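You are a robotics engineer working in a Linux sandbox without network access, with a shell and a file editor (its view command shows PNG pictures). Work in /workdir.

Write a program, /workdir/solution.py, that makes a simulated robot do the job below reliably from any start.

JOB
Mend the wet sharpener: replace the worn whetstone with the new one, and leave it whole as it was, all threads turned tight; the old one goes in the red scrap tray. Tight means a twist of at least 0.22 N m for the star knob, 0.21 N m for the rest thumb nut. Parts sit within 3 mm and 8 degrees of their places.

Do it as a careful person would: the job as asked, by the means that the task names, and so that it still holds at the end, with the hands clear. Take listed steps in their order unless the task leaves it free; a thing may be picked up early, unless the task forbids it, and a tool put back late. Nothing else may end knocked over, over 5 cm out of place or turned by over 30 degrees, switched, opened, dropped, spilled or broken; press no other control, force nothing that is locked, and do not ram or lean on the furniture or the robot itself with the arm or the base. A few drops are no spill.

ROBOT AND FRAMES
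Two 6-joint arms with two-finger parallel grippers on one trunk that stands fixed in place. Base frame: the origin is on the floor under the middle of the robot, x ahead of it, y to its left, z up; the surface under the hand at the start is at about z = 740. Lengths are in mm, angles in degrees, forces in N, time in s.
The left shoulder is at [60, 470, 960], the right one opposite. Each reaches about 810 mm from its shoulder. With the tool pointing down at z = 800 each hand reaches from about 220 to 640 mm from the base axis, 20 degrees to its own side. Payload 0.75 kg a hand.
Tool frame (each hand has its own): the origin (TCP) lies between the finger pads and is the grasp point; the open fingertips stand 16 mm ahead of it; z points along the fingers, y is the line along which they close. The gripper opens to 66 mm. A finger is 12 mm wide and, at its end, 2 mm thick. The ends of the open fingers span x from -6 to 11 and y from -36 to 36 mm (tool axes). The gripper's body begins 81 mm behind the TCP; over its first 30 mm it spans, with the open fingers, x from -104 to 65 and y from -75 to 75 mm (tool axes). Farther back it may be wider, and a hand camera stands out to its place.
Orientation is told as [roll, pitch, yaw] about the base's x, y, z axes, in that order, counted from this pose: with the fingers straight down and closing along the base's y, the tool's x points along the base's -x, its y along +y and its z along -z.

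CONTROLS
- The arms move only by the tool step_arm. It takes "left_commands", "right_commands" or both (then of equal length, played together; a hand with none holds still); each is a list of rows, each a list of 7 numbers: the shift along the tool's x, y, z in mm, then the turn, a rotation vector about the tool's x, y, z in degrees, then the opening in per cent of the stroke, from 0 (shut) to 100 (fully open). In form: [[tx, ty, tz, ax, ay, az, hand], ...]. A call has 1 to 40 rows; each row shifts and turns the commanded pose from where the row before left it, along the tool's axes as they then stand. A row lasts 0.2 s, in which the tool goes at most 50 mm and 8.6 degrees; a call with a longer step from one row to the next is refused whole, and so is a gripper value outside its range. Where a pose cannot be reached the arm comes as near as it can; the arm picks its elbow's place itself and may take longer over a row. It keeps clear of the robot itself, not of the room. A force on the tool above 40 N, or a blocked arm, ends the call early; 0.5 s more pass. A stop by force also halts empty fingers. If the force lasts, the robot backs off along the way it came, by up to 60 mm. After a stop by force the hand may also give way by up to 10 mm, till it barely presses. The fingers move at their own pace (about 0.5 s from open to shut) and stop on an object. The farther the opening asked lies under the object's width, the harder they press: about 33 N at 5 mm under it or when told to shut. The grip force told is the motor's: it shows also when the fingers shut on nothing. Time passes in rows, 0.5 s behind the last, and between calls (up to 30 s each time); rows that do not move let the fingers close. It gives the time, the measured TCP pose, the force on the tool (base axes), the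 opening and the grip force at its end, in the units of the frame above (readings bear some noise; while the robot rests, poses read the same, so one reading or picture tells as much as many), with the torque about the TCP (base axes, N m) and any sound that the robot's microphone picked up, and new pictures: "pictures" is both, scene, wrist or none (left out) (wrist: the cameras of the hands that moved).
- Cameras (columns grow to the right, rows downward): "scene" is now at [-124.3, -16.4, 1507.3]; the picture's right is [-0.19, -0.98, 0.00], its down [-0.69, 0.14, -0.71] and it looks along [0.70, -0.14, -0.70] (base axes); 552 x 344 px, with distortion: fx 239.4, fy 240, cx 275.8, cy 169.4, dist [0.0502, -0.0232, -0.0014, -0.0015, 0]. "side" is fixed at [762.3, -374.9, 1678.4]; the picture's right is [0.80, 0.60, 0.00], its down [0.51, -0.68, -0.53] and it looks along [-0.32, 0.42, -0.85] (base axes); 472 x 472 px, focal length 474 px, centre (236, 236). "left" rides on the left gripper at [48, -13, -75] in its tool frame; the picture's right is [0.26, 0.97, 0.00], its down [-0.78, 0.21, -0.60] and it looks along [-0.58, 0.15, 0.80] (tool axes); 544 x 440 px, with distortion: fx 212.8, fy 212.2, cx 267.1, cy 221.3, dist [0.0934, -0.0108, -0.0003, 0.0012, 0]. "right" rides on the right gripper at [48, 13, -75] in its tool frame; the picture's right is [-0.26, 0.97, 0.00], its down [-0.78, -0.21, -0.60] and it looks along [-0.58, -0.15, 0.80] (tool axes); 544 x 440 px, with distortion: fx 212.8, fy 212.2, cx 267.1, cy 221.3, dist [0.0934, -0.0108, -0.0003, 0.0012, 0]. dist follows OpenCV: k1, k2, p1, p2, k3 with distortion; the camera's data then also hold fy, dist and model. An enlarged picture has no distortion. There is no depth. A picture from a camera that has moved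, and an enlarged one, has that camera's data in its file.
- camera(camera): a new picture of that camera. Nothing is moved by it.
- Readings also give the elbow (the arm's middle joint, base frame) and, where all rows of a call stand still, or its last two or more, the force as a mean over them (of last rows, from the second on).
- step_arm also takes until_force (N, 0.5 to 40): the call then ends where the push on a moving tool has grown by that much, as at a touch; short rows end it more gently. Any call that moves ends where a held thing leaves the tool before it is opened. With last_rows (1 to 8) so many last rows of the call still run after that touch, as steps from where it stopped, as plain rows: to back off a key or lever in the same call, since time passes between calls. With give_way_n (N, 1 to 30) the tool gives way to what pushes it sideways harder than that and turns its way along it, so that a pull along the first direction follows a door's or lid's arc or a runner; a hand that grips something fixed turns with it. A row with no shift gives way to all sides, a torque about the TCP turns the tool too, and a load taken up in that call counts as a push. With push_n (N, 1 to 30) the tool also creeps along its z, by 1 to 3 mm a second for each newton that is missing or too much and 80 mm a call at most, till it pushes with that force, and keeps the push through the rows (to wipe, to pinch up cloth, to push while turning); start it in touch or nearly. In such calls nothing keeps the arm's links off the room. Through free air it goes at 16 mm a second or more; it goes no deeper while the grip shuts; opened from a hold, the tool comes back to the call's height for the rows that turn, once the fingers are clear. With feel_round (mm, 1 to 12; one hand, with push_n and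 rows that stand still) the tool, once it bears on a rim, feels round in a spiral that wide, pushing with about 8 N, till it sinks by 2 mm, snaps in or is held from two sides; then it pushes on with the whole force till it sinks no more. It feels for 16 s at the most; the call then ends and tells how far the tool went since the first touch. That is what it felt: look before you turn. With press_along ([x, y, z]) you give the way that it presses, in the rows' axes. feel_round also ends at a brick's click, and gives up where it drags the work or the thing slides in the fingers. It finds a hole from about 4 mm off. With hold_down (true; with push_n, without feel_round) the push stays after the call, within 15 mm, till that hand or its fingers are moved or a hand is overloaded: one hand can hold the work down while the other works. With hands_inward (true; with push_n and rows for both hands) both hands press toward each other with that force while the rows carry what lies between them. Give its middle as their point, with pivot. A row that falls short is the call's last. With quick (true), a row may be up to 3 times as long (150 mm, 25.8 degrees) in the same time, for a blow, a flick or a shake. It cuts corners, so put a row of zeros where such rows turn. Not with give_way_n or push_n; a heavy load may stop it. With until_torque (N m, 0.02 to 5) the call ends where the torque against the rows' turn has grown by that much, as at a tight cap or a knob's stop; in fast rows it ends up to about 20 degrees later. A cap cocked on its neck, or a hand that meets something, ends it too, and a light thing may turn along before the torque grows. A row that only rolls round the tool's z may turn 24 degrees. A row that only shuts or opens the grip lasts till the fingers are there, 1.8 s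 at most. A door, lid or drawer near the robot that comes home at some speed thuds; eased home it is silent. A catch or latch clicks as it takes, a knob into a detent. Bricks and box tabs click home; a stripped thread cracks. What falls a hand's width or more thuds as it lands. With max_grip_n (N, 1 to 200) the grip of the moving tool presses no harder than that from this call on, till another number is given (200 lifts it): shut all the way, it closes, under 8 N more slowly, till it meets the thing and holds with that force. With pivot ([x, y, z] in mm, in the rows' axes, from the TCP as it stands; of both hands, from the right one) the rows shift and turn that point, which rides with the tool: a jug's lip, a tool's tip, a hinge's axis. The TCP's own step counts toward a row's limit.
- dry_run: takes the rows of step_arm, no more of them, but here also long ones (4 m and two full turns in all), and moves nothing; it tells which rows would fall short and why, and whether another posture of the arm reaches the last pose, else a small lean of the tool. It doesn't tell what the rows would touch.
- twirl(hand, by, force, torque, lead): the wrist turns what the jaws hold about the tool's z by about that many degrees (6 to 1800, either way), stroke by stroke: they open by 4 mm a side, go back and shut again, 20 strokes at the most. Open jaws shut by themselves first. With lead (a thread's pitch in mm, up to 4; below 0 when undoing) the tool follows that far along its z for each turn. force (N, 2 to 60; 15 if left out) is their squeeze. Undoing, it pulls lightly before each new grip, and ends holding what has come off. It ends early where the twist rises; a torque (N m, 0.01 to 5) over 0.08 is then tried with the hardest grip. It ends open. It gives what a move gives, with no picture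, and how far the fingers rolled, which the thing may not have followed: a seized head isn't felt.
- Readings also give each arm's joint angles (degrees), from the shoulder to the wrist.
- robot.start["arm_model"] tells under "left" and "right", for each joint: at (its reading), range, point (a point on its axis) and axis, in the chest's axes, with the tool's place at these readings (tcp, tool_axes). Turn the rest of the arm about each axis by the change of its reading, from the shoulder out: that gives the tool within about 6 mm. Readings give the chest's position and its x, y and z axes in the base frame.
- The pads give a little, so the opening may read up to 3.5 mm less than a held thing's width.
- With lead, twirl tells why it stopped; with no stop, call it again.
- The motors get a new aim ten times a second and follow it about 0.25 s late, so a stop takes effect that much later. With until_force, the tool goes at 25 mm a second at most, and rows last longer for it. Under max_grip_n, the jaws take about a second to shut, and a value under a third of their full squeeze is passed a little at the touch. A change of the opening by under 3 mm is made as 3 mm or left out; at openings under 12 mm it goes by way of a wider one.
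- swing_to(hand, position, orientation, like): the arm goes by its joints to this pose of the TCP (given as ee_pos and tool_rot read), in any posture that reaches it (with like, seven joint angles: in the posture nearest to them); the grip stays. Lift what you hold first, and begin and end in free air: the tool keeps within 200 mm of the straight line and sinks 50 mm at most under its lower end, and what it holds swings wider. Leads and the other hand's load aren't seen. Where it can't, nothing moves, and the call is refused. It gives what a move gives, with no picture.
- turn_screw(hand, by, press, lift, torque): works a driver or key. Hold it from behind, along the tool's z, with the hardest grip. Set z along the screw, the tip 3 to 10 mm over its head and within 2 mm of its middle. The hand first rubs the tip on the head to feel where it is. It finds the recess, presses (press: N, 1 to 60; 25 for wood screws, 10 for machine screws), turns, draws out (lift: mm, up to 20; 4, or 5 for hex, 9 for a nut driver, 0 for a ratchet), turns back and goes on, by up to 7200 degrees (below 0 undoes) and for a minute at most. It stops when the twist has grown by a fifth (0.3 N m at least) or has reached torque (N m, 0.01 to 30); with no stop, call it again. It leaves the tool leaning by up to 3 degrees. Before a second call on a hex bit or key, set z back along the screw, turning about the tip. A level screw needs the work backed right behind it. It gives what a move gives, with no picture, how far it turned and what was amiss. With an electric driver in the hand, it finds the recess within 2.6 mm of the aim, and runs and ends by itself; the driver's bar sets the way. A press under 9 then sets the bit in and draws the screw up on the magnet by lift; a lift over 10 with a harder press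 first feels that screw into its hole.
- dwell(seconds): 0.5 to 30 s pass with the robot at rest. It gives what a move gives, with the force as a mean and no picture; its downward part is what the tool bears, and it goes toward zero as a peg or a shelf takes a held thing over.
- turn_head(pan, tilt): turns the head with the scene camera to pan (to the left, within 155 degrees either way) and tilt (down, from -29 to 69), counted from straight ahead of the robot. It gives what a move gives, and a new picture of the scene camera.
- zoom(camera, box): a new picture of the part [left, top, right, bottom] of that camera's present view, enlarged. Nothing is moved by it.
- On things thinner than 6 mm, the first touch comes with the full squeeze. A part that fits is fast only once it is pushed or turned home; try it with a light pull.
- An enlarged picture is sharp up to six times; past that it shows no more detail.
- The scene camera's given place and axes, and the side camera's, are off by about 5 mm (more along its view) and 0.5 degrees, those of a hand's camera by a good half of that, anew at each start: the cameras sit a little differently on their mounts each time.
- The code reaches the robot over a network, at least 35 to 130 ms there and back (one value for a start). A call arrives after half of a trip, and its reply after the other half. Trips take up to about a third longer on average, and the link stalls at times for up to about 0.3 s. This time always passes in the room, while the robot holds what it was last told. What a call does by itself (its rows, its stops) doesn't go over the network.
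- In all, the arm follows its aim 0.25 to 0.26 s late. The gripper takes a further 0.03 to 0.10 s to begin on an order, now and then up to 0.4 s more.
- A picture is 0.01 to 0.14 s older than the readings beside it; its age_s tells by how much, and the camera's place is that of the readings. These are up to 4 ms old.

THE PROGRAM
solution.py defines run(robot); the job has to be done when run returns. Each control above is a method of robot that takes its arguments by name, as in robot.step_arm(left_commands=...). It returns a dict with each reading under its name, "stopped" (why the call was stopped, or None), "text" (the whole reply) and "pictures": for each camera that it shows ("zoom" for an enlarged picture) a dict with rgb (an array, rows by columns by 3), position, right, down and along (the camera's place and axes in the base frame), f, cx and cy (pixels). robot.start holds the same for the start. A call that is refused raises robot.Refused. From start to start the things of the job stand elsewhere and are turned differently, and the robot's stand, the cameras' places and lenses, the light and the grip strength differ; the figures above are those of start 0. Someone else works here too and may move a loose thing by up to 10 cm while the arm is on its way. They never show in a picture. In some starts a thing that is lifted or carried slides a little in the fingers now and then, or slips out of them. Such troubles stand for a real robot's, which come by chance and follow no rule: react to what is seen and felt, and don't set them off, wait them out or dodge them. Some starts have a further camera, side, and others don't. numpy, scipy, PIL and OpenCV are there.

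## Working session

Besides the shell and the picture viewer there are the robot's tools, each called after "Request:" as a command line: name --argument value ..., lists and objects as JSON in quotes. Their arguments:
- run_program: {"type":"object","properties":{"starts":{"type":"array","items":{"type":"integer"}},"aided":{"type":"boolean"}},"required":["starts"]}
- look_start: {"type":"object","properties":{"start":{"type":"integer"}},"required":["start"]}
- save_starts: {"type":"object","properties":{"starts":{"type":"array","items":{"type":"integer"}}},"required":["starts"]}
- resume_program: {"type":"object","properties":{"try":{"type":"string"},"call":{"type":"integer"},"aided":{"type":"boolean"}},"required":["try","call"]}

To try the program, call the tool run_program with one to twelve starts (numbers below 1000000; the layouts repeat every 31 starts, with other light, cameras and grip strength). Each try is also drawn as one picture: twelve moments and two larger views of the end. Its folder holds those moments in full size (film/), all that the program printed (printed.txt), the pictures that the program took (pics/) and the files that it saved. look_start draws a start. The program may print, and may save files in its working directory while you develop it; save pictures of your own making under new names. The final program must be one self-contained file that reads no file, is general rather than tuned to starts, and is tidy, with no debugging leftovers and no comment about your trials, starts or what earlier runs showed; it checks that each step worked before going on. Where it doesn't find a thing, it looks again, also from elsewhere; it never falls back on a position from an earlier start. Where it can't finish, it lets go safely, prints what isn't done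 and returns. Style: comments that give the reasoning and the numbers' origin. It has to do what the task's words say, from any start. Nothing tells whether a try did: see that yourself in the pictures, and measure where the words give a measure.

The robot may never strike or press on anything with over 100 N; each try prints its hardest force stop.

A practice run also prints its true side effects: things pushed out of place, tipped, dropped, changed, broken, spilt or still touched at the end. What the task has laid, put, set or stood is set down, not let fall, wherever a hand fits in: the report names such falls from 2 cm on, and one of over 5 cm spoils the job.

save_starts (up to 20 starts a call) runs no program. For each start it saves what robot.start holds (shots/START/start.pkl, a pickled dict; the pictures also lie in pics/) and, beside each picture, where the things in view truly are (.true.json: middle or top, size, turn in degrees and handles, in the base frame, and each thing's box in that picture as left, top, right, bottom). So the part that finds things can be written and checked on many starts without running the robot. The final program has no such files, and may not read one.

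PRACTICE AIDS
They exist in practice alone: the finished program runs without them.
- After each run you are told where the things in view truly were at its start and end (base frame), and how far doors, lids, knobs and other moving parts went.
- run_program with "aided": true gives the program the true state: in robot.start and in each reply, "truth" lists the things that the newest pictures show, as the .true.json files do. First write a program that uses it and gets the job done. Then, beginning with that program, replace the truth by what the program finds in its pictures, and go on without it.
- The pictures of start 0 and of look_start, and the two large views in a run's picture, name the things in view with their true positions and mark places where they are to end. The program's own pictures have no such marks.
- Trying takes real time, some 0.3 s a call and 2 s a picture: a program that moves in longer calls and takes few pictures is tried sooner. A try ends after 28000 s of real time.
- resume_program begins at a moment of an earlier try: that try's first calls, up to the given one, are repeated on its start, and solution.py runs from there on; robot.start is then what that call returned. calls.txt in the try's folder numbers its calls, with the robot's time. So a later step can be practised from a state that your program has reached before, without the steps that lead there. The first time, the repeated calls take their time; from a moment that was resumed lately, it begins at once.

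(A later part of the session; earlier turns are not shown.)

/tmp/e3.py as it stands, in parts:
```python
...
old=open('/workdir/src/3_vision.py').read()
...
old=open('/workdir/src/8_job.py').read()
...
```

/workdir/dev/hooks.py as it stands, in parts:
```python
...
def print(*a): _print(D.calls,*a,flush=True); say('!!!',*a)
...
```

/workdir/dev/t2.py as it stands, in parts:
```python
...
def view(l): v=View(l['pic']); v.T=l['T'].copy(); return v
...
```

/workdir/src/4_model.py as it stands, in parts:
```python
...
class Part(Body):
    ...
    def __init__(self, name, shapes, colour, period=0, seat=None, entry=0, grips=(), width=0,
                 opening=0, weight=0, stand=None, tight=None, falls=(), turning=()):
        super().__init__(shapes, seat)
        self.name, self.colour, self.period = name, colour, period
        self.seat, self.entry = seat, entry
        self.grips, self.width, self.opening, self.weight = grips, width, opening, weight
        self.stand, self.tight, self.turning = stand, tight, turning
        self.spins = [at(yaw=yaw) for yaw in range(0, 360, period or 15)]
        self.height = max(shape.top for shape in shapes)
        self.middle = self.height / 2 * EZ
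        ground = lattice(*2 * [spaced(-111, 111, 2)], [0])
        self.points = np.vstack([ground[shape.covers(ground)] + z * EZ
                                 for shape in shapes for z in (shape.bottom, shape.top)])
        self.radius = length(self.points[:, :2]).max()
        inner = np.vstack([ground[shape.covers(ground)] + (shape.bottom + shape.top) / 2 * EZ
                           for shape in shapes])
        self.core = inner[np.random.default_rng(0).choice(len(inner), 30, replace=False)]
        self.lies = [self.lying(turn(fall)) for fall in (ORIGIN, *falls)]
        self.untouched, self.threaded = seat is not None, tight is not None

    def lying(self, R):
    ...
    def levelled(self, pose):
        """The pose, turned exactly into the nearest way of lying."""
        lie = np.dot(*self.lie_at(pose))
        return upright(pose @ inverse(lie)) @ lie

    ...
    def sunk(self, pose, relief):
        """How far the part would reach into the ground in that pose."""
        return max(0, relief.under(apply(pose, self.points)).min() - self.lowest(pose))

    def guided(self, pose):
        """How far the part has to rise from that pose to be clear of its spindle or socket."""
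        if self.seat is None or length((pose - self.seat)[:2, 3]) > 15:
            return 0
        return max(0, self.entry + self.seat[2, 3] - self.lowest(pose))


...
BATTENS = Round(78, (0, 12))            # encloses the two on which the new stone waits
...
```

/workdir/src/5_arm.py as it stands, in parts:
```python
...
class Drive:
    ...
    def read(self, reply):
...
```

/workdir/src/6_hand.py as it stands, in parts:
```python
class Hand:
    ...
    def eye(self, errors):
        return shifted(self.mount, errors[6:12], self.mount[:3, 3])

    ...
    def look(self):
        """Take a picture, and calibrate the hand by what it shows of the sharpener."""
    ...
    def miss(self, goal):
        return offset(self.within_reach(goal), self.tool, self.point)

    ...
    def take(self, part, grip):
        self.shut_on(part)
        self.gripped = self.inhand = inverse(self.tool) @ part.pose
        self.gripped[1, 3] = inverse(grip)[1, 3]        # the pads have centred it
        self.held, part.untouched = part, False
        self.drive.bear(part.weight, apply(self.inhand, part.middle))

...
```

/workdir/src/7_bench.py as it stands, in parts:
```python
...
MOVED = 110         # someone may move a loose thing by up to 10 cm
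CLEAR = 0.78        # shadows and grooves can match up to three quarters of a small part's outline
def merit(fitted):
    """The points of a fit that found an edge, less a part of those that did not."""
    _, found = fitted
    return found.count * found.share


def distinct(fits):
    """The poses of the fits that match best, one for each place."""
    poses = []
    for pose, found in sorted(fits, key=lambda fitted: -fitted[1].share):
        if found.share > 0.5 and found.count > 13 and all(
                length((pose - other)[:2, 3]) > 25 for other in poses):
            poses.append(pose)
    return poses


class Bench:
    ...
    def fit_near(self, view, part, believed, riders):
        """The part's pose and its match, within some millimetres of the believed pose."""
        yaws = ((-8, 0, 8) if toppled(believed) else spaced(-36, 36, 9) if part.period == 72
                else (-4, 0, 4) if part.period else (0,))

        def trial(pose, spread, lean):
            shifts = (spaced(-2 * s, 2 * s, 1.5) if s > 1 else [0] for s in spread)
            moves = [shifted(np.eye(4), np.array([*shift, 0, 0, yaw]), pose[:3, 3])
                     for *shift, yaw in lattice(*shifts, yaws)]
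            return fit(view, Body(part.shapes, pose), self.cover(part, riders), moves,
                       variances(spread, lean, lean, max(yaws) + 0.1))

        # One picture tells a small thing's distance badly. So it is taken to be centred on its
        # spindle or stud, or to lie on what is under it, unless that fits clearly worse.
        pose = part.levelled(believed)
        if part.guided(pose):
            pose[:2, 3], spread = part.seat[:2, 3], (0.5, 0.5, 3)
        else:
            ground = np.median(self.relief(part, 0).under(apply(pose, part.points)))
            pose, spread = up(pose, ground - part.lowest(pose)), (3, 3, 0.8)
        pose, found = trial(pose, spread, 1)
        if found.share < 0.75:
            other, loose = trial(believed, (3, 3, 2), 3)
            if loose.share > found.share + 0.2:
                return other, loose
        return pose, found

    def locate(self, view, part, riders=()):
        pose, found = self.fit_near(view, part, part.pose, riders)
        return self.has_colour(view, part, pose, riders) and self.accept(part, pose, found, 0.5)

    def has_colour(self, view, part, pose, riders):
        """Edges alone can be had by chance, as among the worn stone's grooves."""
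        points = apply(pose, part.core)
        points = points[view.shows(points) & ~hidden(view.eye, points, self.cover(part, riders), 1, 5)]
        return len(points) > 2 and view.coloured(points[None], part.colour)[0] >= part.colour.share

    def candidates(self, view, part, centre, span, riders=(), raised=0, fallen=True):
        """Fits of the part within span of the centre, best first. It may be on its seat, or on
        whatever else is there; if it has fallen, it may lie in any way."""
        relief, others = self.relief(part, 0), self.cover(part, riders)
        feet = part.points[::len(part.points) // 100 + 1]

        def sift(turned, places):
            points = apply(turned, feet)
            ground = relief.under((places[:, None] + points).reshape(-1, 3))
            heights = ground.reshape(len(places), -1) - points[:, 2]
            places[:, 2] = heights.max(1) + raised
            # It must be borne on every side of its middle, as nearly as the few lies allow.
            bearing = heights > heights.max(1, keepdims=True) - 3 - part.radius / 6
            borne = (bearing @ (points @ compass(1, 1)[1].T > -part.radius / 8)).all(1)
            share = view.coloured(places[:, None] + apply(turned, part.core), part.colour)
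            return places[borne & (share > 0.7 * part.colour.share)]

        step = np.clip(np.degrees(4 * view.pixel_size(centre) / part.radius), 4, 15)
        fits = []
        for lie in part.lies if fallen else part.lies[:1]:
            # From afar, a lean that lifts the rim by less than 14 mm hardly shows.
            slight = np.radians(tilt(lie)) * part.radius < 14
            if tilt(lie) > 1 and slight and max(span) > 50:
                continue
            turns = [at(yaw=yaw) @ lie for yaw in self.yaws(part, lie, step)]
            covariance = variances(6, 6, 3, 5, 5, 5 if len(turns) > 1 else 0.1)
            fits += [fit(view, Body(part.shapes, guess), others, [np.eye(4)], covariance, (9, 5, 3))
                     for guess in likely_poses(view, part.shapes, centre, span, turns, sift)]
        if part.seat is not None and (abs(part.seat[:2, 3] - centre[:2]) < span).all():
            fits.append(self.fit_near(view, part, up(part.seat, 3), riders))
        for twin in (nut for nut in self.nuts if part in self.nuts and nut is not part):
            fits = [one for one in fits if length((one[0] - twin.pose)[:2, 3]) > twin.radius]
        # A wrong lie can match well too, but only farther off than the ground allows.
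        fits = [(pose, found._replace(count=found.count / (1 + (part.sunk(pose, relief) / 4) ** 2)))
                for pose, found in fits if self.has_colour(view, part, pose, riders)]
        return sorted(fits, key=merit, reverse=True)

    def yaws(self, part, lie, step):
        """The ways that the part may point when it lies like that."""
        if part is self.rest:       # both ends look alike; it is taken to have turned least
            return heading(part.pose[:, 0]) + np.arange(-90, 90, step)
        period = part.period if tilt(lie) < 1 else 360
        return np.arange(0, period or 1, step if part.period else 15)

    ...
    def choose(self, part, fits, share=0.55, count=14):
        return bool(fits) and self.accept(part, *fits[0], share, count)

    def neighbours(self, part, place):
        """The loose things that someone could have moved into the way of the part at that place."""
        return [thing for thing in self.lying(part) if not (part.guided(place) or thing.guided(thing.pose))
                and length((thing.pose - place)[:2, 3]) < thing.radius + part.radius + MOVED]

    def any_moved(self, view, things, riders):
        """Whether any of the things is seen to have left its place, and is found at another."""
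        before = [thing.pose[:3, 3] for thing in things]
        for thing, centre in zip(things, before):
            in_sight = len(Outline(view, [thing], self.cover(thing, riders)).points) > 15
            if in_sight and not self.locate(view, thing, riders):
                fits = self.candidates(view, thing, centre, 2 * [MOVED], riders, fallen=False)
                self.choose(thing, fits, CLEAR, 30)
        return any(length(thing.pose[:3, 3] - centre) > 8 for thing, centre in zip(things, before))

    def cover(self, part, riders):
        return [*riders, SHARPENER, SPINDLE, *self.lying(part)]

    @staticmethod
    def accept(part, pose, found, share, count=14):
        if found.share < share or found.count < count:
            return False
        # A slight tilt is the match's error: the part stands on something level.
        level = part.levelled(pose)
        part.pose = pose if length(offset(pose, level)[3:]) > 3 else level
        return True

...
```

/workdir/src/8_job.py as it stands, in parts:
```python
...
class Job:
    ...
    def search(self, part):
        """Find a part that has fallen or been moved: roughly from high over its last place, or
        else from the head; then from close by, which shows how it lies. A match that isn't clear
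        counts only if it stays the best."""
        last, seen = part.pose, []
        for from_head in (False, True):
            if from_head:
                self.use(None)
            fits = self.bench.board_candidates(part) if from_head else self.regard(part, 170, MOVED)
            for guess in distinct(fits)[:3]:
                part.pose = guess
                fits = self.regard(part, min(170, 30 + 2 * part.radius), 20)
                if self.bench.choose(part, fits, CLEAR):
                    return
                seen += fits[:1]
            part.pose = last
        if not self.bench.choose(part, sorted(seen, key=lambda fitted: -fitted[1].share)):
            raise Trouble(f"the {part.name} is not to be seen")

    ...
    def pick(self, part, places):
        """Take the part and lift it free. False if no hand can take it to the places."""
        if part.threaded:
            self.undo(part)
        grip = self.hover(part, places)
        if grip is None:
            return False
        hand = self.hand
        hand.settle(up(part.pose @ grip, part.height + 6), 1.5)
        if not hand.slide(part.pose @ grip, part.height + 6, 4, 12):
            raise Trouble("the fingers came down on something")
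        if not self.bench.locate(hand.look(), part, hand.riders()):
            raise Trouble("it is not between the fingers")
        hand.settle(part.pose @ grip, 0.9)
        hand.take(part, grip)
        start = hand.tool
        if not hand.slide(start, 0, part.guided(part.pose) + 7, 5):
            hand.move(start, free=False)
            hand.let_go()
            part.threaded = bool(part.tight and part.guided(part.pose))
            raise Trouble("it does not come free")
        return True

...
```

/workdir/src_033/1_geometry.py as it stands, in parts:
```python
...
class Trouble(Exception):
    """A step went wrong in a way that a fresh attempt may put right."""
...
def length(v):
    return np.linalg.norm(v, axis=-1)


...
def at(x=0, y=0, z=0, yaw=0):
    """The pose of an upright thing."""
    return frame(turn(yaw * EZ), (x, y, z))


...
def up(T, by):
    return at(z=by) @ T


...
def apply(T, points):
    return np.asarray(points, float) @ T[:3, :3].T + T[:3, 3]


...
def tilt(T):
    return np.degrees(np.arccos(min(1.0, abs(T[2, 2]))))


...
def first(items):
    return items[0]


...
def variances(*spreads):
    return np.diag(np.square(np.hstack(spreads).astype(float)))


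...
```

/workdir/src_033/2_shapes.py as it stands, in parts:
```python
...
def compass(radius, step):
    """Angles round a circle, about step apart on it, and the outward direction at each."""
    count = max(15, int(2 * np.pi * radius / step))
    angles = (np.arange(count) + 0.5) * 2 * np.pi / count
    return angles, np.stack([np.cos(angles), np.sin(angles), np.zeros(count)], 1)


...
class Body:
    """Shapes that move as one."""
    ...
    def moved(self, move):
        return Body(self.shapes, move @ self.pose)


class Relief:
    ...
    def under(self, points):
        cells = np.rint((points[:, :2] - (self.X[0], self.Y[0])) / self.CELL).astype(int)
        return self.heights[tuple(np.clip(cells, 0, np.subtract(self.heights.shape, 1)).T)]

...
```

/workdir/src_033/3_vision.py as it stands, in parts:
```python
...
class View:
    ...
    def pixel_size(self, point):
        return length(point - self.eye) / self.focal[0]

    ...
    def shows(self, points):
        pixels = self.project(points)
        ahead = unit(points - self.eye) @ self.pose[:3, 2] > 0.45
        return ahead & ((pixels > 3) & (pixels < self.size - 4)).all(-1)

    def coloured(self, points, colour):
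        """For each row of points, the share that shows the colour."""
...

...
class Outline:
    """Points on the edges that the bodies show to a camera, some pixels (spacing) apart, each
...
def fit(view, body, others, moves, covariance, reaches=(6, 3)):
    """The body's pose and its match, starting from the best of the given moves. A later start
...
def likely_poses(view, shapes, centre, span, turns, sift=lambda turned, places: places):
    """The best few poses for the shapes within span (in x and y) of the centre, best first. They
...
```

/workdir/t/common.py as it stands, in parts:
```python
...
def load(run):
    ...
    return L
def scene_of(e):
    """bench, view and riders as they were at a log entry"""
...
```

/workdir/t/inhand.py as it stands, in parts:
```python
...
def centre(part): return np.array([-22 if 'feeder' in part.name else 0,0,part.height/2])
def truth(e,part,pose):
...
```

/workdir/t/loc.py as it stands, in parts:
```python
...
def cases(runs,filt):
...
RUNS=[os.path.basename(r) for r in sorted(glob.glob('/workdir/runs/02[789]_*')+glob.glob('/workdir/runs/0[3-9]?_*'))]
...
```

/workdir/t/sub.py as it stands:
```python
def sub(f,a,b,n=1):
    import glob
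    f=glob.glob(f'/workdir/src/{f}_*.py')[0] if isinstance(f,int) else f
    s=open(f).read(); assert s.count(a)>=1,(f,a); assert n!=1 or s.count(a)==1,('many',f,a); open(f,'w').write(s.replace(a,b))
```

View /workdir/v/a.png

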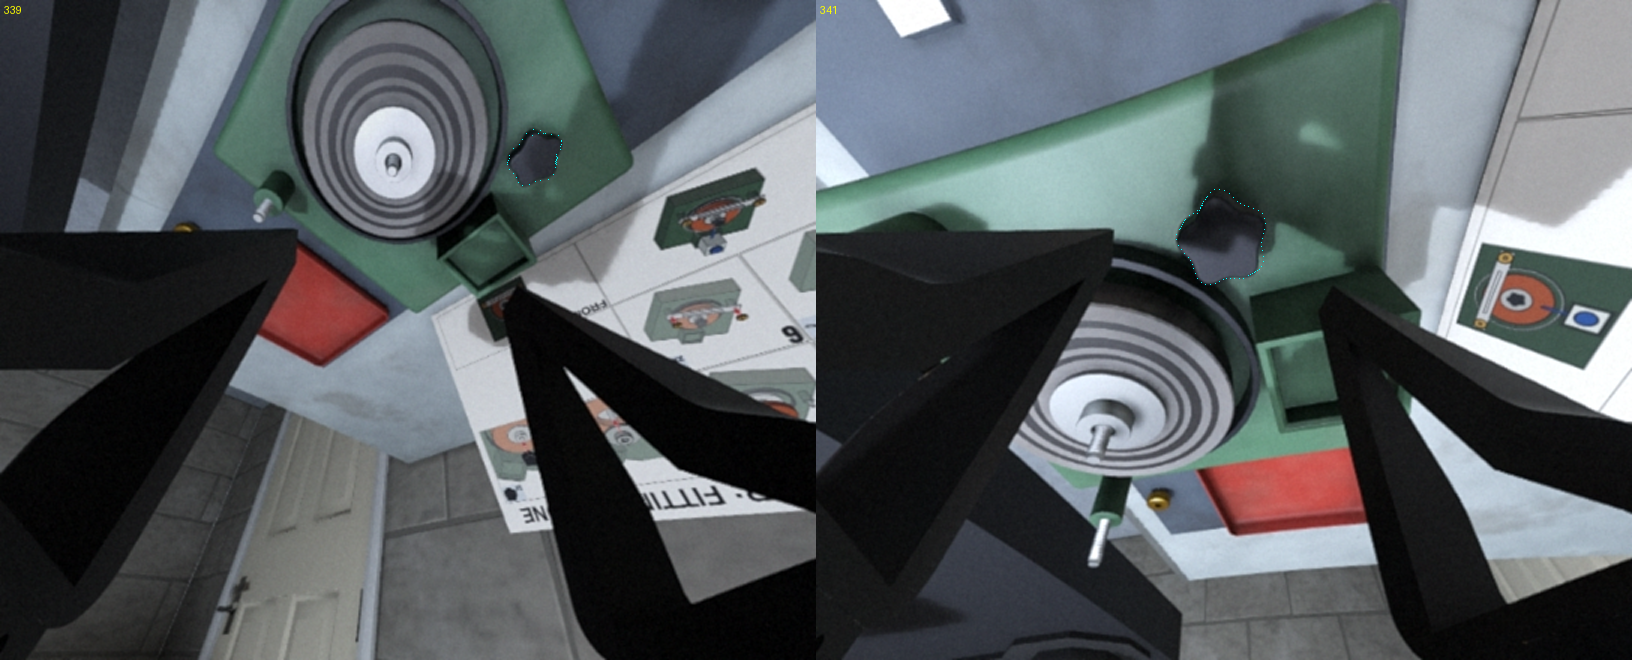

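```bash
cd /workdir; cat t/attitude.py; cat v/r1.txt | tail -n +9; cat /tmp/bash_jobs.1000/8d72ccdcf6c6/rc
```

```text
# attitude.py FILTER STRIDE: does candidates() keep upright parts upright?
exec(open('/workdir/t/loc.py').read().split("\nif __name__")[0])
R=defaultdict(list); rng=np.random.default_rng(0); k=0
for run in RUNS[::int(sys.argv[2])]:
  for _,e,name in cases([run],sys.argv[1]):
    if e['held'] or 'tray' in name: continue
    b,v,Q,riders=scene_of(e); p=Q[name]; c,t=truth(e,p,p.pose)
    if c is None or t['tilt']>3 or length(c-apply(p.pose,centre(p)))>12 or e['tool'][2,3]-c[2]<18: continue
    if p.guided(p.pose) and rng.random()<.7: continue
    if 'new' in name and c[2]<30 and c[2]>15: b.fixtures.append(Body([BATTENS],at(*c[:2])))
    kind=name.replace('left ','').replace('right ','')+(' seat' if p.guided(p.pose) else ' stand')
    t0=time.time(); fits=b.candidates(v,p,c+(*rng.normal(0,4,2),0),2*[20],riders); dt=time.time()-t0
    right=[f for f in fits if length(apply(f[0],centre(p))-c)<4 and f[0][2,2]>.99]; wrong=[f for f in fits if length(apply(f[0],centre(p))-c)>=4 or f[0][2,2]<=.99]
    a=merit(right[0]) if right else 0; w=merit(wrong[0]) if wrong else 0
    R[kind].append((a,w,dt))
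    if a<1.15*w: print('  ',run,e['call'],kind,f'right {a:.0f} wrong {w:.0f} tilt {np.degrees(np.arccos(np.clip(wrong[0][0][2,2],-1,1))):.0f}',(apply(wrong[0][0],centre(p))-c).round(1),'d',round(length(v.eye-c)),flush=True)
for k,r in R.items():
    r=np.array(r); print(k,len(r),'lost',(r[:,0]<r[:,1]).sum(),'median ratio %.2f'%np.median(r[:,1]/np.maximum(r[:,0],1)),'cpu %.1f'%r[:,2].mean(),flush=True)
80 625 wide cpu 72 true [0] inspan [True] (143 0.96 t3 e2)
82 618 close cpu 3 true [0] inspan [True] (162 0.97 t1 e1) (146 0.89 t7 e13) (137 0.84 t7 e20)cat: /tmp/bash_jobs.1000/8d72ccdcf6c6/rc: No such file or directory
```

```bash
cd /workdir; kill -- -$(cat /tmp/bash_jobs.1000/8d72ccdcf6c6/pid); python3 - <<'E'
s=open('src/7_bench.py').read()
a=s.index('    def candidates('); b=s.index('    def yaws(')
s=s[:a]+'''    def candidates(self, view, part, centre, span, riders=(), raised=0, fallen=True):
        """Fits of the part within span of the centre, best first. It may be on its seat, or on
        whatever else is there; if it has fallen, it may lie in any way."""
        relief, others = self.relief(part, 0), self.cover(part, riders)
        feet, wide = part.points[::len(part.points) // 100 + 1], max(span) > 50
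        step = np.clip(np.degrees(4 * view.pixel_size(centre) / part.radius), 4, 15)
        twins = [nut for nut in self.nuts if part in self.nuts and nut is not part]
        fits = []

        def sift(turned, places):
            points = apply(turned, feet)
            ground = relief.under((places[:, None] + points).reshape(-1, 3))
            heights = ground.reshape(len(places), -1) - points[:, 2]
            places[:, 2] = heights.max(1) + raised
            # It must be borne on every side of its middle, as nearly as the few lies allow.
            bearing = heights > heights.max(1, keepdims=True) - 3 - part.radius / 6
            borne = (bearing @ (points @ compass(1, 1)[1].T > -part.radius / 8)).all(1)
            share = view.coloured(places[:, None] + apply(turned, part.core), part.colour)
            return places[borne & (share > 0.7 * part.colour.share)]

        def consider(pose, found):
            if self.has_colour(view, part, pose, riders) and all(
                    length((pose - twin.pose)[:2, 3]) > twin.radius for twin in twins):
                # A wrong lie can match well too, but only farther off than the ground allows.
                doubt = 1 + (part.sunk(pose, relief) / 4) ** 2
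                fits.append((pose, found._replace(count=found.count / doubt)))

        if part.seat is not None and (abs(part.seat[:2, 3] - centre[:2]) < span).all():
            consider(*self.fit_near(view, part, up(part.seat, 3), riders))
        for lie in part.lies if fallen else part.lies[:1]:
            # From afar only the place matters, and a lean that lifts the rim by 14 mm hardly shows.
            if wide and 1 < np.radians(tilt(lie)) * part.radius < 14:
                continue
            turns = [at(yaw=yaw) @ lie for yaw in self.yaws(part, lie, step)]
            covariance = variances(6, 6, 3, 5, 5, 5 if len(turns) > 1 else 0.1)
            for guess in likely_poses(view, part.shapes, centre, span, turns, sift):
                consider(*fit(view, Body(part.shapes, guess), others, [np.eye(4)], covariance, (9, 5, 3)))
            if wide and any(found.share > 0.88 and found.count > 25 for _, found in fits):
                break
        return sorted(fits, key=merit, reverse=True)

'''+s[b:]
open('src/7_bench.py','w').write(s)
E
cat > t/srch2.py <<'E'
# srch2.py RUN part kind:call ...
exec(open('/workdir/t/inhand.py').read().split("if __name__")[0])
run=sys.argv[1]; L={e['call']:e for e in load(run)}
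for it in sys.argv[3:]:
    kind,call=it.split(':'); e=L[int(call)]; b,v,Q,riders=scene_of(e); p=Q[sys.argv[2]]
    tc,t=truth(e,p,p.pose)
    if kind in 'LR': c=np.array([20,-220 if kind=='R' else 220,0.]); span=(180,230)
    elif kind=='c': c=tc+(3,-4,0); span=(20,20)
    else: c=apply(p.pose,p.middle); c[2]=b.relief(p,6).under(c[None])[0]+p.middle[2]; span=(110,110)
    t0=time.time(); fits=b.candidates(v,p,c,span,riders)
    print(run,it,'true',tc.round(),t['tilt'],'centre',c.round(),f'cpu {time.time()-t0:.0f}',*[f"({merit((q,g)):.0f} {g.share:.2f} t{np.degrees(np.arccos(np.clip(q[2,2],-1,1))):.0f} e{length(apply(q,centre(p))-tc):.0f})" for q,g in fits[:5]],flush=True)
E
export OMP_NUM_THREADS=1; python3 t/srch2.py 033_start84 "tool rest" c:276 c:298 c:286 w:276 L:278 > v/r1.txt 2>&1 & python3 t/srch2.py 033_start88 "tool rest" c:254 w:254 R:259 > v/r2.txt 2>&1; wait; cat v/r1.txt v/r2.txt
```

```text
033_start84 c:276 true [-21.  94.  96.] 41 centre [-18.  90.  96.] cpu 4 (126 0.84 t9 e3) (110 0.78 t11 e9) (80 0.67 t45 e6) (72 0.63 t26 e9) (64 0.60 t22 e12)
033_start84 c:298 true [-21.  94.  96.] 41 centre [-18.  90.  96.] cpu 3 (117 0.77 t37 e14) (89 0.68 t20 e8) (79 0.67 t7 e6) (78 0.61 t7 e23) (78 0.63 t15 e11)
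033_start84 c:286 true [-21.  94.  96.] 41 centre [-18.  90.  96.] cpu 4 (85 0.78 t43 e11) (67 0.67 t6 e6) (59 0.61 t4 e23) (55 0.58 t21 e14) (53 0.58 t44 e17)
033_start84 w:276 true [-21.  94.  96.] 41 centre [ -9. 110.  85.] cpu 59 (85 0.69 t45 e7) (78 0.67 t45 e6) (49 0.49 t21 e44) (43 0.47 t21 e42) (38 0.45 t42 e16)
033_start84 L:278 true [-21.  94.  96.] 41 centre [ 20. 220.   0.] cpu 173 (102 0.74 t36 e16) (102 0.74 t36 e15) (86 0.65 t16 e32) (76 0.63 t10 e4) (59 0.59 t38 e13)
033_start88 c:254 true [  -5. -168.   62.] 26 centre [  -2. -172.   62.] cpu 3 (123 0.78 t26 e0) (78 0.61 t23 e9) (38 0.43 t27 e8) (15 0.28 t45 e41) (13 0.26 t6 e39)
033_start88 w:254 true [  -5. -168.   62.] 26 centre [ -12. -161.   10.] cpu 62 (123 0.78 t26 e0) (100 0.70 t22 e19) (81 0.62 t23 e10) (81 0.62 t23 e10) (53 0.56 t30 e3)
033_start88 R:259 true [  -5. -168.   62.] 26 centre [  20. -220.    0.] cpu 166 (122 0.88 t26 e1) (87 0.73 t21 e25) (85 0.72 t20 e24) (80 0.70 t21 e12) (49 0.62 t36 e185)
```

```bash
cd /workdir; cat > t/rank.py <<'E'
# rank.py FILTER RUNPREFIX: on all close looks with truth (fallen or not), which exponent of share ranks the true lie first?
exec(open('/workdir/t/loc.py').read().split("\nif __name__")[0])
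rng=np.random.default_rng(0); out=[]
for run in [r for r in RUNS if r[:3] in sys.argv[2:]]:
  for _,e,name in cases([run],sys.argv[1]):
    if e['held']: continue
    b,v,Q,riders=scene_of(e); p=Q[name]; c,t=truth(e,p,p.pose)
    if c is None or length(c-apply(p.pose,centre(p)))>22 or e['tool'][2,3]-c[2]<18 or length(v.eye-c)>190: continue
    if p.guided(p.pose) or t['tilt']<3 and rng.random()<float(os.environ.get('SKIP',.5)): continue
    fits=b.candidates(v,p,c+(*rng.normal(0,4,2),0),2*[20],riders)
    rows=[(g.count,g.share,np.degrees(np.arccos(np.clip(q[2,2],-1,1))),length(apply(q,centre(p))-c)) for q,g in fits]
    if rows: out.append((run,e['call'],t['tilt'],np.array(rows)))
pickle.dump(out,open(f'/workdir/v/rank_{sys.argv[1].split()[-1]}.pkl','wb'))
E
cat > t/rank2.py <<'E'
import pickle,sys,numpy as np
for n in sys.argv[1:]:
    O=pickle.load(open(f'/workdir/v/rank_{n}.pkl','rb'))
    for ex in (1,2,3,4):
      for prior in (1,.9,.8):
        bad=[]
        for run,call,tilt,r in O:
            m=r[:,0]*r[:,1]**ex*np.where(r[:,2]<8,1,prior); k=m.argmax()
            if abs(r[k,2]-tilt)>11 or r[k,3]>6: bad.append(f'{run[-2:]}/{call}:{tilt}>{r[k,2]:.0f}')
        print(n,len(O),sum(o[2]>3 for o in O),'ex',ex,'prior',prior,len(bad),*bad[:12])
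E
export OMP_NUM_THREADS=1; timeout 560 python3 t/rank.py knob 032 033 & SKIP=.7 timeout 560 python3 t/rank.py nut 032 033; wait; python3 t/rank2.py knob nut
```

```text
knob 23 7 ex 1 prior 1 7 71/401:0>20 79/341:0>18 79/374:0>22 80/496:0>43 81/476:0>22 83/349:0>20 87/388:0>20
knob 23 7 ex 1 prior 0.9 4 69/378:45>5 79/341:0>18 79/374:0>22 83/349:0>20
knob 23 7 ex 1 prior 0.8 1 69/378:45>5
knob 23 7 ex 2 prior 1 7 69/378:45>25 71/401:0>20 79/341:0>18 79/374:0>22 81/476:0>22 83/349:0>20 87/388:0>20
knob 23 7 ex 2 prior 0.9 2 69/378:45>25 83/349:0>20
knob 23 7 ex 2 prior 0.8 1 69/378:45>5
knob 23 7 ex 3 prior 1 4 69/378:45>25 79/374:0>22 83/349:0>20 87/388:0>20
knob 23 7 ex 3 prior 0.9 2 69/378:45>25 83/349:0>20
knob 23 7 ex 3 prior 0.8 2 69/378:45>25 79/570:180>2
knob 23 7 ex 4 prior 1 3 69/378:45>25 79/570:180>2 83/349:0>20
knob 23 7 ex 4 prior 0.9 3 69/378:45>25 79/570:180>2 83/349:0>20
knob 23 7 ex 4 prior 0.8 2 69/378:45>25 79/570:180>2
nut 44 16 ex 1 prior 1 2 66/160:0>82 75/301:0>87
nut 44 16 ex 1 prior 0.9 1 75/301:0>87
nut 44 16 ex 1 prior 0.8 1 75/301:0>87
nut 44 16 ex 2 prior 1 2 66/160:0>82 75/301:0>87
nut 44 16 ex 2 prior 0.9 1 75/301:0>87
nut 44 16 ex 2 prior 0.8 1 75/301:0>87
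nut 44 16 ex 3 prior 1 2 66/160:0>82 75/301:0>87
nut 44 16 ex 3 prior 0.9 1 75/301:0>87
nut 44 16 ex 3 prior 0.8 1 75/301:0>87
nut 44 16 ex 4 prior 1 2 66/160:0>82 75/301:0>87
nut 44 16 ex 4 prior 0.9 1 75/301:0>87
nut 44 16 ex 4 prior 0.8 1 75/301:0>87
```

```bash
cd /workdir; python3 - <<'E'
import sys; sys.path.insert(0,'t')
from sub import sub
sub(7,'''                # A wrong lie can match well too, but only farther off than the ground allows.
                doubt = 1 + (part.sunk(pose, relief) / 4) ** 2
''','''                # A wrong lie can match well too: often by sinking into the ground, and, as it
                # shows more of its edges, by a fifth more points than the upright one.
                doubt = (1 + (part.sunk(pose, relief) / 4) ** 2) * (1.2 if pose[2, 2] < 0.99 else 1)
''')
sub(7,'''        pose, found = self.fit_near(view, part, part.pose, riders)
        return self.has''','''        pose, found = self.fit_near(view, part, part.pose, riders)
        if part.fallen and found.share < 0.85:      # how it lies may show better from here
            fits = self.candidates(view, part, apply(part.pose, part.middle), (8, 8), riders)
            if fits and fits[0][1].share > found.share + 0.12:
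                pose, found = fits[0]
        return self.has''')
sub(7,'''        pose = part.levelled(believed)
''','''        pose, relief = part.levelled(believed), self.relief(part, 0)
''')
sub(7,'''np.median(self.relief(part, 0).under(apply(pose, part.points)))''','''np.median(relief.under(apply(pose, part.points)))''')
sub(7,'''            if loose.share > found.share + 0.2:''','''            if loose.share > found.share + 0.2 and part.sunk(other, relief) < 5:''')
sub(4,'''        self.untouched, self.threaded = seat is not None, tight is not None
''','''        self.untouched, self.threaded, self.fallen = seat is not None, tight is not None, False
''')
sub(8,'''        last, seen = part.pose, []
''','''        last, seen, part.fallen = part.pose, [], True
''')
sub(6,'''        self.held, part.untouched = part, False
''','''        self.held, part.untouched, part.fallen = part, False, False
''')
sub(8,'''        if not self.bench.locate(hand.look(), part, hand.riders()):
            raise Trouble("it is not between the fingers")''','''        seen = self.bench.locate(hand.look(), part, hand.riders())
        if not seen or (length(hand.miss(part.pose @ grip).reshape(2, 3)) > 14).any():
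            raise Trouble("it is not between the fingers")''')
E
cat > t/moved.py <<'E'
# offline: any_moved on logged looks near the board (held or not)
exec(open('/workdir/t/inhand.py').read().split("if __name__")[0])
n=cpu=searches=0
for d in sorted(sum([glob.glob(f'/workdir/runs/{a}*') for a in sys.argv[1:]],[])):
  run=os.path.basename(d)
  for e in load(run):
    if e['kind']!='look' or e['tool'][2,3]>130 or not e['truth']: continue
    b,v,Q,riders=scene_of(e)
    if e['held']: part=Q[e['held']]; place=riders[1].pose.copy(); place[2,3]=0 if place[2,3]<80 else 75
    elif e.get('seen') and e['seen'][0][2]: part=Q[e['seen'][0][0]]; place=part.pose=e['seen'][0][1]
    else: continue
    if Q['new stone'].pose is not None and abs(Q['new stone'].pose[2,3]-12)<3: b.fixtures.append(Body([BATTENS],at(*Q['new stone'].pose[:2,3])))
    things=b.neighbours(part,place)
    if not things: continue
    def err(p):
        c,t=truth(e,p,p.pose); return None if c is None else round(length(c-apply(p.pose,centre(p))),1)
    before=[err(p) for p in things]; log=[]; old=b.candidates
    def cand(view,p,*a,**k): r=old(view,p,*a,**k); log.append((p.name,r and (round(r[0][1].share,2),round(r[0][1].count)))); return r
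    b.candidates=cand; t0=time.time(); r=b.any_moved(v,things,riders); cpu+=time.time()-t0; n+=1; searches+=len(log); after=[err(p) for p in things]
    if r or any(x and x>4.5 for x in before+after) or any(l[1] and l[1][0]>.66 for l in log): print(run,e['call'],part.name,r,[(p.name,x,y) for p,x,y in zip(things,before,after) if x!=y and max(x,y)>3 or x and x>4.5],log,flush=True)
print('looks',n,'cpu',round(cpu/n,2),'searches',searches)
E
export OMP_NUM_THREADS=1; timeout 570 python3 t/moved.py 033_start8 > v/m1.txt 2>&1 & timeout 570 python3 t/moved.py 030_start3 031_start5[3-6] > v/m2.txt 2>&1; wait; cut -c1-220 v/m1.txt v/m2.txt
```

```text
033_start80 224 right thumb nut False [('scrap tray', np.float64(1.5), np.float64(5.0))] [('scrap tray', (np.float64(1.0), 47))]
033_start80 394 worn stone True [('scrap tray', np.float64(1.5), np.float64(29.1))] [('scrap tray', (np.float64(1.0), 39))]
033_start80 662 right thumb nut True [('scrap tray', np.float64(1.5), np.float64(25.0))] [('scrap tray', (np.float64(0.89), 35))]
033_start81 231 tool rest False [('drip feeder', np.float64(1.1), np.float64(6.8))] [('left thumb nut', (np.float64(0.12), 4))]
033_start82 253 tool rest False [] [('drip feeder', (np.float64(0.93), 13))]
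033_start82 262 tool rest False [('drip feeder', np.float64(1.7), np.float64(7.8))] [('left thumb nut', [])]
030_start32 240 tool rest False [('drip feeder', np.float64(0.9), np.float64(5.6))] []
030_start32 249 tool rest False [('drip feeder', np.float64(0.9), np.float64(7.4))] []
030_start32 387 worn stone False [('scrap tray', np.float64(4.9), np.float64(1.4))] []
030_start33 390 stone flange True [('right thumb nut', np.float64(31.6), np.float64(0.8)), ('tool rest', np.float64(1.1), np.float64(5.4))] [('right thumb nut', (np.float64(0.91), 52))]
030_start33 398 stone flange True [('right thumb nut', np.float64(31.6), np.float64(0.8))] [('right thumb nut', (np.float64(0.82), 51))]
030_start33 414 worn stone False [('right thumb nut', np.float64(31.6), np.float64(31.6)), ('scrap tray', np.float64(3.7), np.float64(0.7))] []
030_start33 423 worn stone False [('right thumb nut', np.float64(31.6), np.float64(31.6))] []
030_start33 462 stone flange True [('right thumb nut', np.float64(31.6), np.float64(0.4))] [('right thumb nut', (np.float64(0.85), 53))]
030_start33 467 stone flange True [('right thumb nut', np.float64(31.6), np.float64(0.5))] [('right thumb nut', (np.float64(0.83), 58))]
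030_start33 604 tool rest False [('right thumb nut', np.float64(31.6), np.float64(31.6))] [('right thumb nut', [])]
030_start33 611 tool rest False [('right thumb nut', np.float64(31.6), np.float64(31.6))] [('drip feeder', (np.float64(0.57), 40))]
030_start36 392 worn stone False [('scrap tray', np.float64(7.5), np.float64(1.3))] []
030_start36 455 stone flange True [('scrap tray', np.float64(7.5), np.float64(85.6))] [('scrap tray', (np.float64(0.98), 57))]
030_start36 459 stone flange True [('scrap tray', np.float64(7.5), np.float64(72.0))] [('scrap tray', (np.float64(0.82), 49))]
030_start36 471 stone flange False [('right thumb nut', np.float64(1.7), np.float64(3.1)), ('scrap tray', np.float64(7.5), np.float64(7.5))] [('scrap tray', (np.float64(0.61), 33))]
030_start36 475 stone flange True [('scrap tray', np.float64(7.5), np.float64(1.9))] []
030_start36 509 star knob False [('scrap tray', np.float64(7.5), np.float64(7.5))] []
030_start36 601 tool rest False [('scrap tray', np.float64(7.5), np.float64(7.5))] [('drip feeder', (np.float64(0.23), 47)), ('scrap tray', (np.float64(0.29), 10))]
030_start36 605 tool rest False [('scrap tray', np.float64(7.5), np.float64(7.5))] [('drip feeder', (np.float64(0.46), 112))]
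030_start36 634 right thumb nut False [('scrap tray', np.float64(7.5), np.float64(7.5))] []
030_start36 638 right thumb nut False [('scrap tray', np.float64(7.5), np.float64(7.5))] [('worn stone', (np.float64(0.23), 27))]
030_start36 729 left thumb nut False [('scrap tray', np.float64(7.5), np.float64(7.5))] [('scrap tray', (np.float64(0.69), 25))]
030_start36 734 left thumb nut False [('scrap tray', np.float64(7.5), np.float64(7.5))] [('scrap tray', (np.float64(0.86), 18))]
030_start36 829 drip feeder False [('scrap tray', np.float64(7.5), np.float64(7.5))] []
030_start37 250 right thumb nut False [] [('drip feeder', (np.float64(0.71), 27))]
030_start37 269 tool rest False [('drip feeder', np.float64(0.3), np.float64(6.6))] [('left thumb nut', [])]
030_start37 392 stone flange False [('tool rest', np.float64(1.3), np.float64(6.4)), ('scrap tray', np.float64(3.2), np.float64(1.8))] []
030_start37 427 worn stone False [('scrap tray', np.float64(5.2), np.float64(1.1))] []
030_start37 475 stone flange False [('scrap tray', np.float64(5.2), np.float64(2.6))] []
030_start37 479 stone flange False [('scrap tray', np.float64(5.2), np.float64(2.8))] []
030_start37 512 star knob False [('scrap tray', np.float64(5.2), np.float64(5.2))] []
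030_start37 598 tool rest False [('scrap tray', np.float64(5.2), np.float64(5.2))] []
030_start37 602 tool rest False [('scrap tray', np.float64(5.2), np.float64(5.2))] [('drip feeder', (np.float64(0.61), 69))]
```

```bash
cd /workdir; python3 - <<'E'
s=open('src/7_bench.py').read()
a=s.index('    def any_moved('); b=s.index('    def cover(')
s=s[:a]+'''    def any_moved(self, view, things, riders):
        """Whether any of the things is seen to have left its place, and is found at another."""
        before = [thing.pose[:3, 3] for thing in things]
        for thing, centre in zip(things, before):
            if len(Outline(view, [thing], self.cover(thing, riders)).points) < 20:
                continue
            pose, found = self.fit_near(view, thing, thing.pose, riders)
            if found.share < 0.45:
                fits = self.candidates(view, thing, centre, 2 * [MOVED], riders, fallen=False)
                self.choose(thing, [one for one in fits if fixed(one[1])], CLEAR, 30)
            elif thing is self.tray and fixed(found):       # the head has seen it only roughly
                self.accept(thing, pose, found, CLEAR)
        return any(length(thing.pose[:3, 3] - centre) > 8 for thing, centre in zip(things, before))

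'''+s[b:]
s=s.replace('''def distinct(fits):''','''def fixed(found):
    """A piece of a straight edge matches anywhere along it, and so does not fix a place."""
    return np.linalg.eigvalsh(found.covariance[:2, :2]).max() < 2.5 ** 2


def distinct(fits):''')
open('src/7_bench.py','w').write(s)
s=open('t/moved.py').read()
s=s.replace("round(r[0][1].count))","round(r[0][1].count),np.linalg.eigvalsh(r[0][1].covariance[:2,:2]).max()**.5//.1/10)").replace("else round(length","else float(round(length").replace("centre(p))),1)","centre(p))),1))").replace("any(x and x>4.5 for x in before+after)","any(x and y>4.5 and y!=x for x,y in zip(before,after))")
open('t/moved.py','w').write(s)
E
export OMP_NUM_THREADS=1; timeout 570 python3 t/moved.py 033_start8[07] 031_start5[3-6] > v/m1.txt 2>&1 & timeout 570 python3 t/moved.py 030_start3[2367] 030_start4 > v/m2.txt 2>&1; wait; cut -c1-220 v/m1.txt v/m2.txt | sed 's/np.float64//g'
```

```text
looks 133 cpu 0.3 searches 1
030_start33 390 stone flange True [('right thumb nut', 31.6, 0.8)] [('right thumb nut', ((0.91), 52, (0.9)))]
030_start33 398 stone flange True [('right thumb nut', 31.6, 0.8)] [('right thumb nut', ((0.82), 51, (0.7)))]
030_start33 462 stone flange True [('right thumb nut', 31.6, 0.4)] [('right thumb nut', ((0.85), 53, (0.7)))]
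looks 212 cpu 0.29 searches 4
```

```bash
cd /workdir; export OMP_NUM_THREADS=1; head -30 t/turnplan.py; head -20 t/sweep.py; (timeout 500 python3 t/turnplan.py > v/m1.txt 2>&1 &  timeout 500 python3 t/sweep.py > v/m2.txt 2>&1; wait); tail -n 30 v/m1.txt | cut -c1-200; tail -n 30 v/m2.txt | cut -c1-200
```

```text
# plans for toppled parts
exec(open('/workdir/t/common.py').read())
rng=np.random.default_rng(int(sys.argv[2]))
for k in range(int(sys.argv[3])):
    run=rng.choice(['031_start53','031_start55','031_start57','031_start58','031_start60','031_start61','031_start62']); job=job_at(run,{'nut':6,'knob':10,'feeder':6}[sys.argv[1]]+rng.integers(0,2)); b=job.bench
    b.fixtures.append(Body([BATTENS],at(85,275))); p={'nut':b.nuts[0],'knob':b.knob,'feeder':b.feeder}[sys.argv[1]]; p.untouched=p.threaded=False
    lie=p.lies[rng.integers(1,len(p.lies))]
    while True:
        f=list(b.free_poses(p,np.array([[rng.uniform(-110,100),rng.uniform(-370,370),0]]),[at(yaw=rng.uniform(0,360))@lie],1))
        if f: break
    p.pose=f[0]; out=[f'{run} o{(-b.robot_base[:2,3]).round()} at {p.pose[:3,3].round()} axis {p.pose[:3,2].round(1)}']; t0=time.time()
    def bring(part,places):
        c=job.plan(part,places)
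        if c is None: out.append('none'); return False
        h,g=c; job.hand=h; a=part.pose@g; g=g@at(*rng.normal(0,.7,3)); h.held=part; h.inhand=inverse(g); pr,place=job.best_place(h,part,g,places(h),job.reliefs(part)); h.held=None
        if place is None: out.append('NOPLACE'); return False
        part.pose=at(*rng.normal(0,1,2))@place; out.append(f"{h.drive.side[0]} {tilt(a):.0f}>{tilt(place@g):.0f} to {place[:3,3].round()} up {place[2,2]:.0f}"); return True
    job.bring=bring
    try: job.carry(p,lambda h:b.stands(p,h.arm.sign))
    except GiveUp: out.append('GIVEUP')
    print(' | '.join(out),'cpu',round(time.time()-t0),flush=True)
# the whole chain of plans for each layout, with the sharpener seen up to 10 mm off
exec(open('/workdir/t/common.py').read())
rng=np.random.default_rng(0); s0,_=start(0)
def chain(o):
    job=Job(Fake(s0)); job.hand=job.hands[1]; b=job.bench; b.robot_base=frame(place=-o); b.new.pose=at(85,275,12); b.tray.pose=at(70,-275); b.fixtures.append(Body([BATTENS],at(85,275))); out=[]
    def carry(part,places):
        c=job.plan(part,places)
        if c is None: out.append(f'({part.name}: relay)'); return False
        h,g=c; job.hand=h; g=g@at(*rng.normal(0,.7,3)); h.held=part; h.inhand=inverse(g); pr,place=job.best_place(h,part,g,places(h),job.reliefs(part)); h.held=None
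        if place is None: out.append(f'{part.name}: NOPLACE'); return False
        s=max(length(h.wrist(up(part.pose@g,part.guided(part.pose)+6))),length(h.wrist(up(place@g,part.guided(place)+6))))
        if s>594 or pr>8: out.append(f"{part.name} {h.drive.side[0]} s{s:.0f} ${pr:.0f}")
        part.pose=at(*rng.normal(0,1,2))@place; part.untouched=False; return True
    def both(p,pl):
        if not carry(p,pl) and not (carry(p,job.clearings(p,np.eye(4),pl)) and not out.append(p.pose[:3,3].round()) and carry(p,pl)): out.append('FAIL '+p.name)
    for p in b.in_the_way:
        if p.tight: p.pose=up(p.seat,LOOSE)
        both(p,job.stands(p))
    both(b.worn,lambda h:[(0,up(b.tray.pose,4)@s) for s in b.worn.spins])
    for p in [b.new,*b.in_the_way[::-1]]:
Traceback (most recent call last):
  File "/workdir/t/turnplan.py", line 3, in <module>
    rng=np.random.default_rng(int(sys.argv[2]))
                                  ~~~~~~~~^^^
IndexError: list index out of range
Traceback (most recent call last):
  File "/workdir/t/sweep.py", line 23, in <module>
    for xy in eval(sys.argv[1]):
                   ~~~~~~~~^^^
IndexError: list index out of range
```

```bash
cd /workdir; export OMP_NUM_THREADS=1; tail -n 4 t/sweep.py; (timeout 540 sh -c 'python3 t/turnplan.py nut 1 8; python3 t/turnplan.py feeder 1 8;  python3 t/turnplan.py knob 1 6' > v/m1.txt 2>&1 &  timeout 540 python3 t/sweep.py "[(365,50),(365,-100),(465,-150),(415,100),(465,-50),(415,-150)]" > v/m2.txt 2>&1; wait); cat v/m1.txt | cut -c1-200; cat v/m2.txt | cut -c1-250
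```

```text
    return out
for xy in eval(sys.argv[1]):
    for d in eval(sys.argv[2]):
        print(xy,d,chain(np.array([*xy,752.])+d),flush=True)
031_start58 o[ 362. -100.] at [-80. 332.  16.] axis [-0.  0. -1.] | l 40>50 to [-42. 344.  13.] up 0 | l 40>50 to [  6. 360.   0.] up 1 | l 0>0 to [-92. 272.   0.] up 1 cpu 9
031_start62 o[418.  46.] at [ 92. 166.  16.] axis [-0. -0. -1.] | l 40>50 to [-73. 236.  13.] up 0 | l 40>50 to [-18. 216.   0.] up 1 | l 0>0 to [-92. 272.   0.] up 1 cpu 8
031_start61 o[ 459. -151.] at [-82. 229.  13.] axis [0.4 0.9 0. ] | l 40>50 to [-66. 360.   0.] up 1 | l 0>0 to [-92. 272.   0.] up 1 cpu 4
031_start61 o[ 459. -151.] at [ 30. 156.  13.] axis [-0.5  0.9  0. ] | none | none | GIVEUP cpu 5
031_start62 o[418.  46.] at [-93. 248.  13.] axis [-0.5 -0.9  0. ] | none | l 0>0 to [30. 88. 88.] up 0 | l 40>50 to [-18. 216.   0.] up 1 | l 0>0 to [-92. 272.   0.] up 1 cpu 10
031_start55 o[363. -46.] at [-69. 367.  16.] axis [ 0.  0. -1.] | l 40>50 to [-42. 344.  13.] up 0 | l 40>50 to [30. 96. 75.] up 1 | l 0>0 to [-92. 272.   0.] up 1 cpu 9
031_start60 o[370.  58.] at [ -70. -153.   13.] axis [ 0.4 -0.9  0. ] | r 40>50 to [ -66. -360.    0.] up 1 | r 0>0 to [ -92. -272.    0.] up 1 cpu 4
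031_start53 o[420.  51.] at [ -6. 219.  13.] axis [ 0.3 -1.   0. ] | none | l 15>0 to [30. 88. 88.] up 0 | l 40>50 to [-18. 216.   0.] up 1 | l 0>0 to [-92. 272.   0.] up 1 cpu 10
031_start58 o[ 362. -100.] at [-66. 299.  25.] axis [-0.4  0.9  0. ] | l 0>90 to [78. 96. 75.] up 1 | l 16>16 to [-92. 360.   0.] up 1 cpu 12
031_start62 o[418.  46.] at [-17. 321.  25.] axis [0.2 1.  0. ] | l 50>40 to [-90. 336.   0.] up 1 | l 0>0 to [-92. 360.   0.] up 1 cpu 12
031_start57 o[466. -49.] at [  7. 194.  25.] axis [ 0.5 -0.9  0. ] | none | none | GIVEUP cpu 11
031_start58 o[ 362. -100.] at [-94. 207.  25.] axis [ 1.  -0.2  0. ] | l 0>90 to [78. 96. 75.] up 1 | l 16>16 to [-92. 360.   0.] up 1 cpu 11
031_start60 o[370.  58.] at [ -52. -212.   25.] axis [-1.  -0.2  0. ] | r 0>90 to [ 78. -96.  75.] up 1 | r 0>0 to [ -92. -360.    0.] up 1 cpu 12
031_start57 o[466. -49.] at [-54. 235.  25.] axis [ 0.2 -1.   0. ] | none | l 0>0 to [-48. 233.  25.] up 0 | l 50>40 to [-90. 336.   0.] up 1 | l 0>0 to [-92. 360.   0.] up 1 cpu 23
031_start55 o[363. -46.] at [-69. 187.  25.] axis [1.  0.2 0. ] | l 50>40 to [-90. 336.   0.] up 1 | l 0>0 to [-92. 360.   0.] up 1 cpu 12
031_start62 o[418.  46.] at [-74. 125.  25.] axis [-0.2  1.   0. ] | l 50>40 to [-90. 336.   0.] up 1 | l 0>0 to [-92. 360.   0.] up 1 cpu 12
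031_start58 o[ 362. -100.] at [-83. 339.  25.] axis [ 0.3 -0.7 -0.7] | l 5>40 to [-42. 346.  15.] up 0 | l 40>50 to [  6. 360.   0.] up 1 | l 12>12 to [96. 80. 75.] up 1 cpu 11
031_start62 o[418.  46.] at [ 85. 164.  25.] axis [ 0.7  0.2 -0.7] | none | none | GIVEUP cpu 3
031_start62 o[418.  46.] at [  -3. -167.   25.] axis [-0.7 -0.  -0.7] | none | none | GIVEUP cpu 3
031_start55 o[363. -46.] at [ 72. -61. 100.] axis [ 0.6  0.4 -0.7] | none | none | GIVEUP cpu 3
031_start62 o[418.  46.] at [-39. 151.  15.] axis [-0.4 -0.9  0. ] | none | l 40>40 to [-81. 221.  15.] up 0 | l 50>40 to [  6. 360.   0.] up 1 | l 0>0 to [100.  80.  75.] up 1 cpu 10
031_start60 o[370.  58.] at [ -94. -183.    3.] axis [-0.   0.4  0.9] | none | none | GIVEUP cpu 3
Traceback (most recent call last):
  File "/workdir/t/sweep.py", line 24, in <module>
    for d in eval(sys.argv[2]):
                  ~~~~~~~~^^^
IndexError: list index out of range
```

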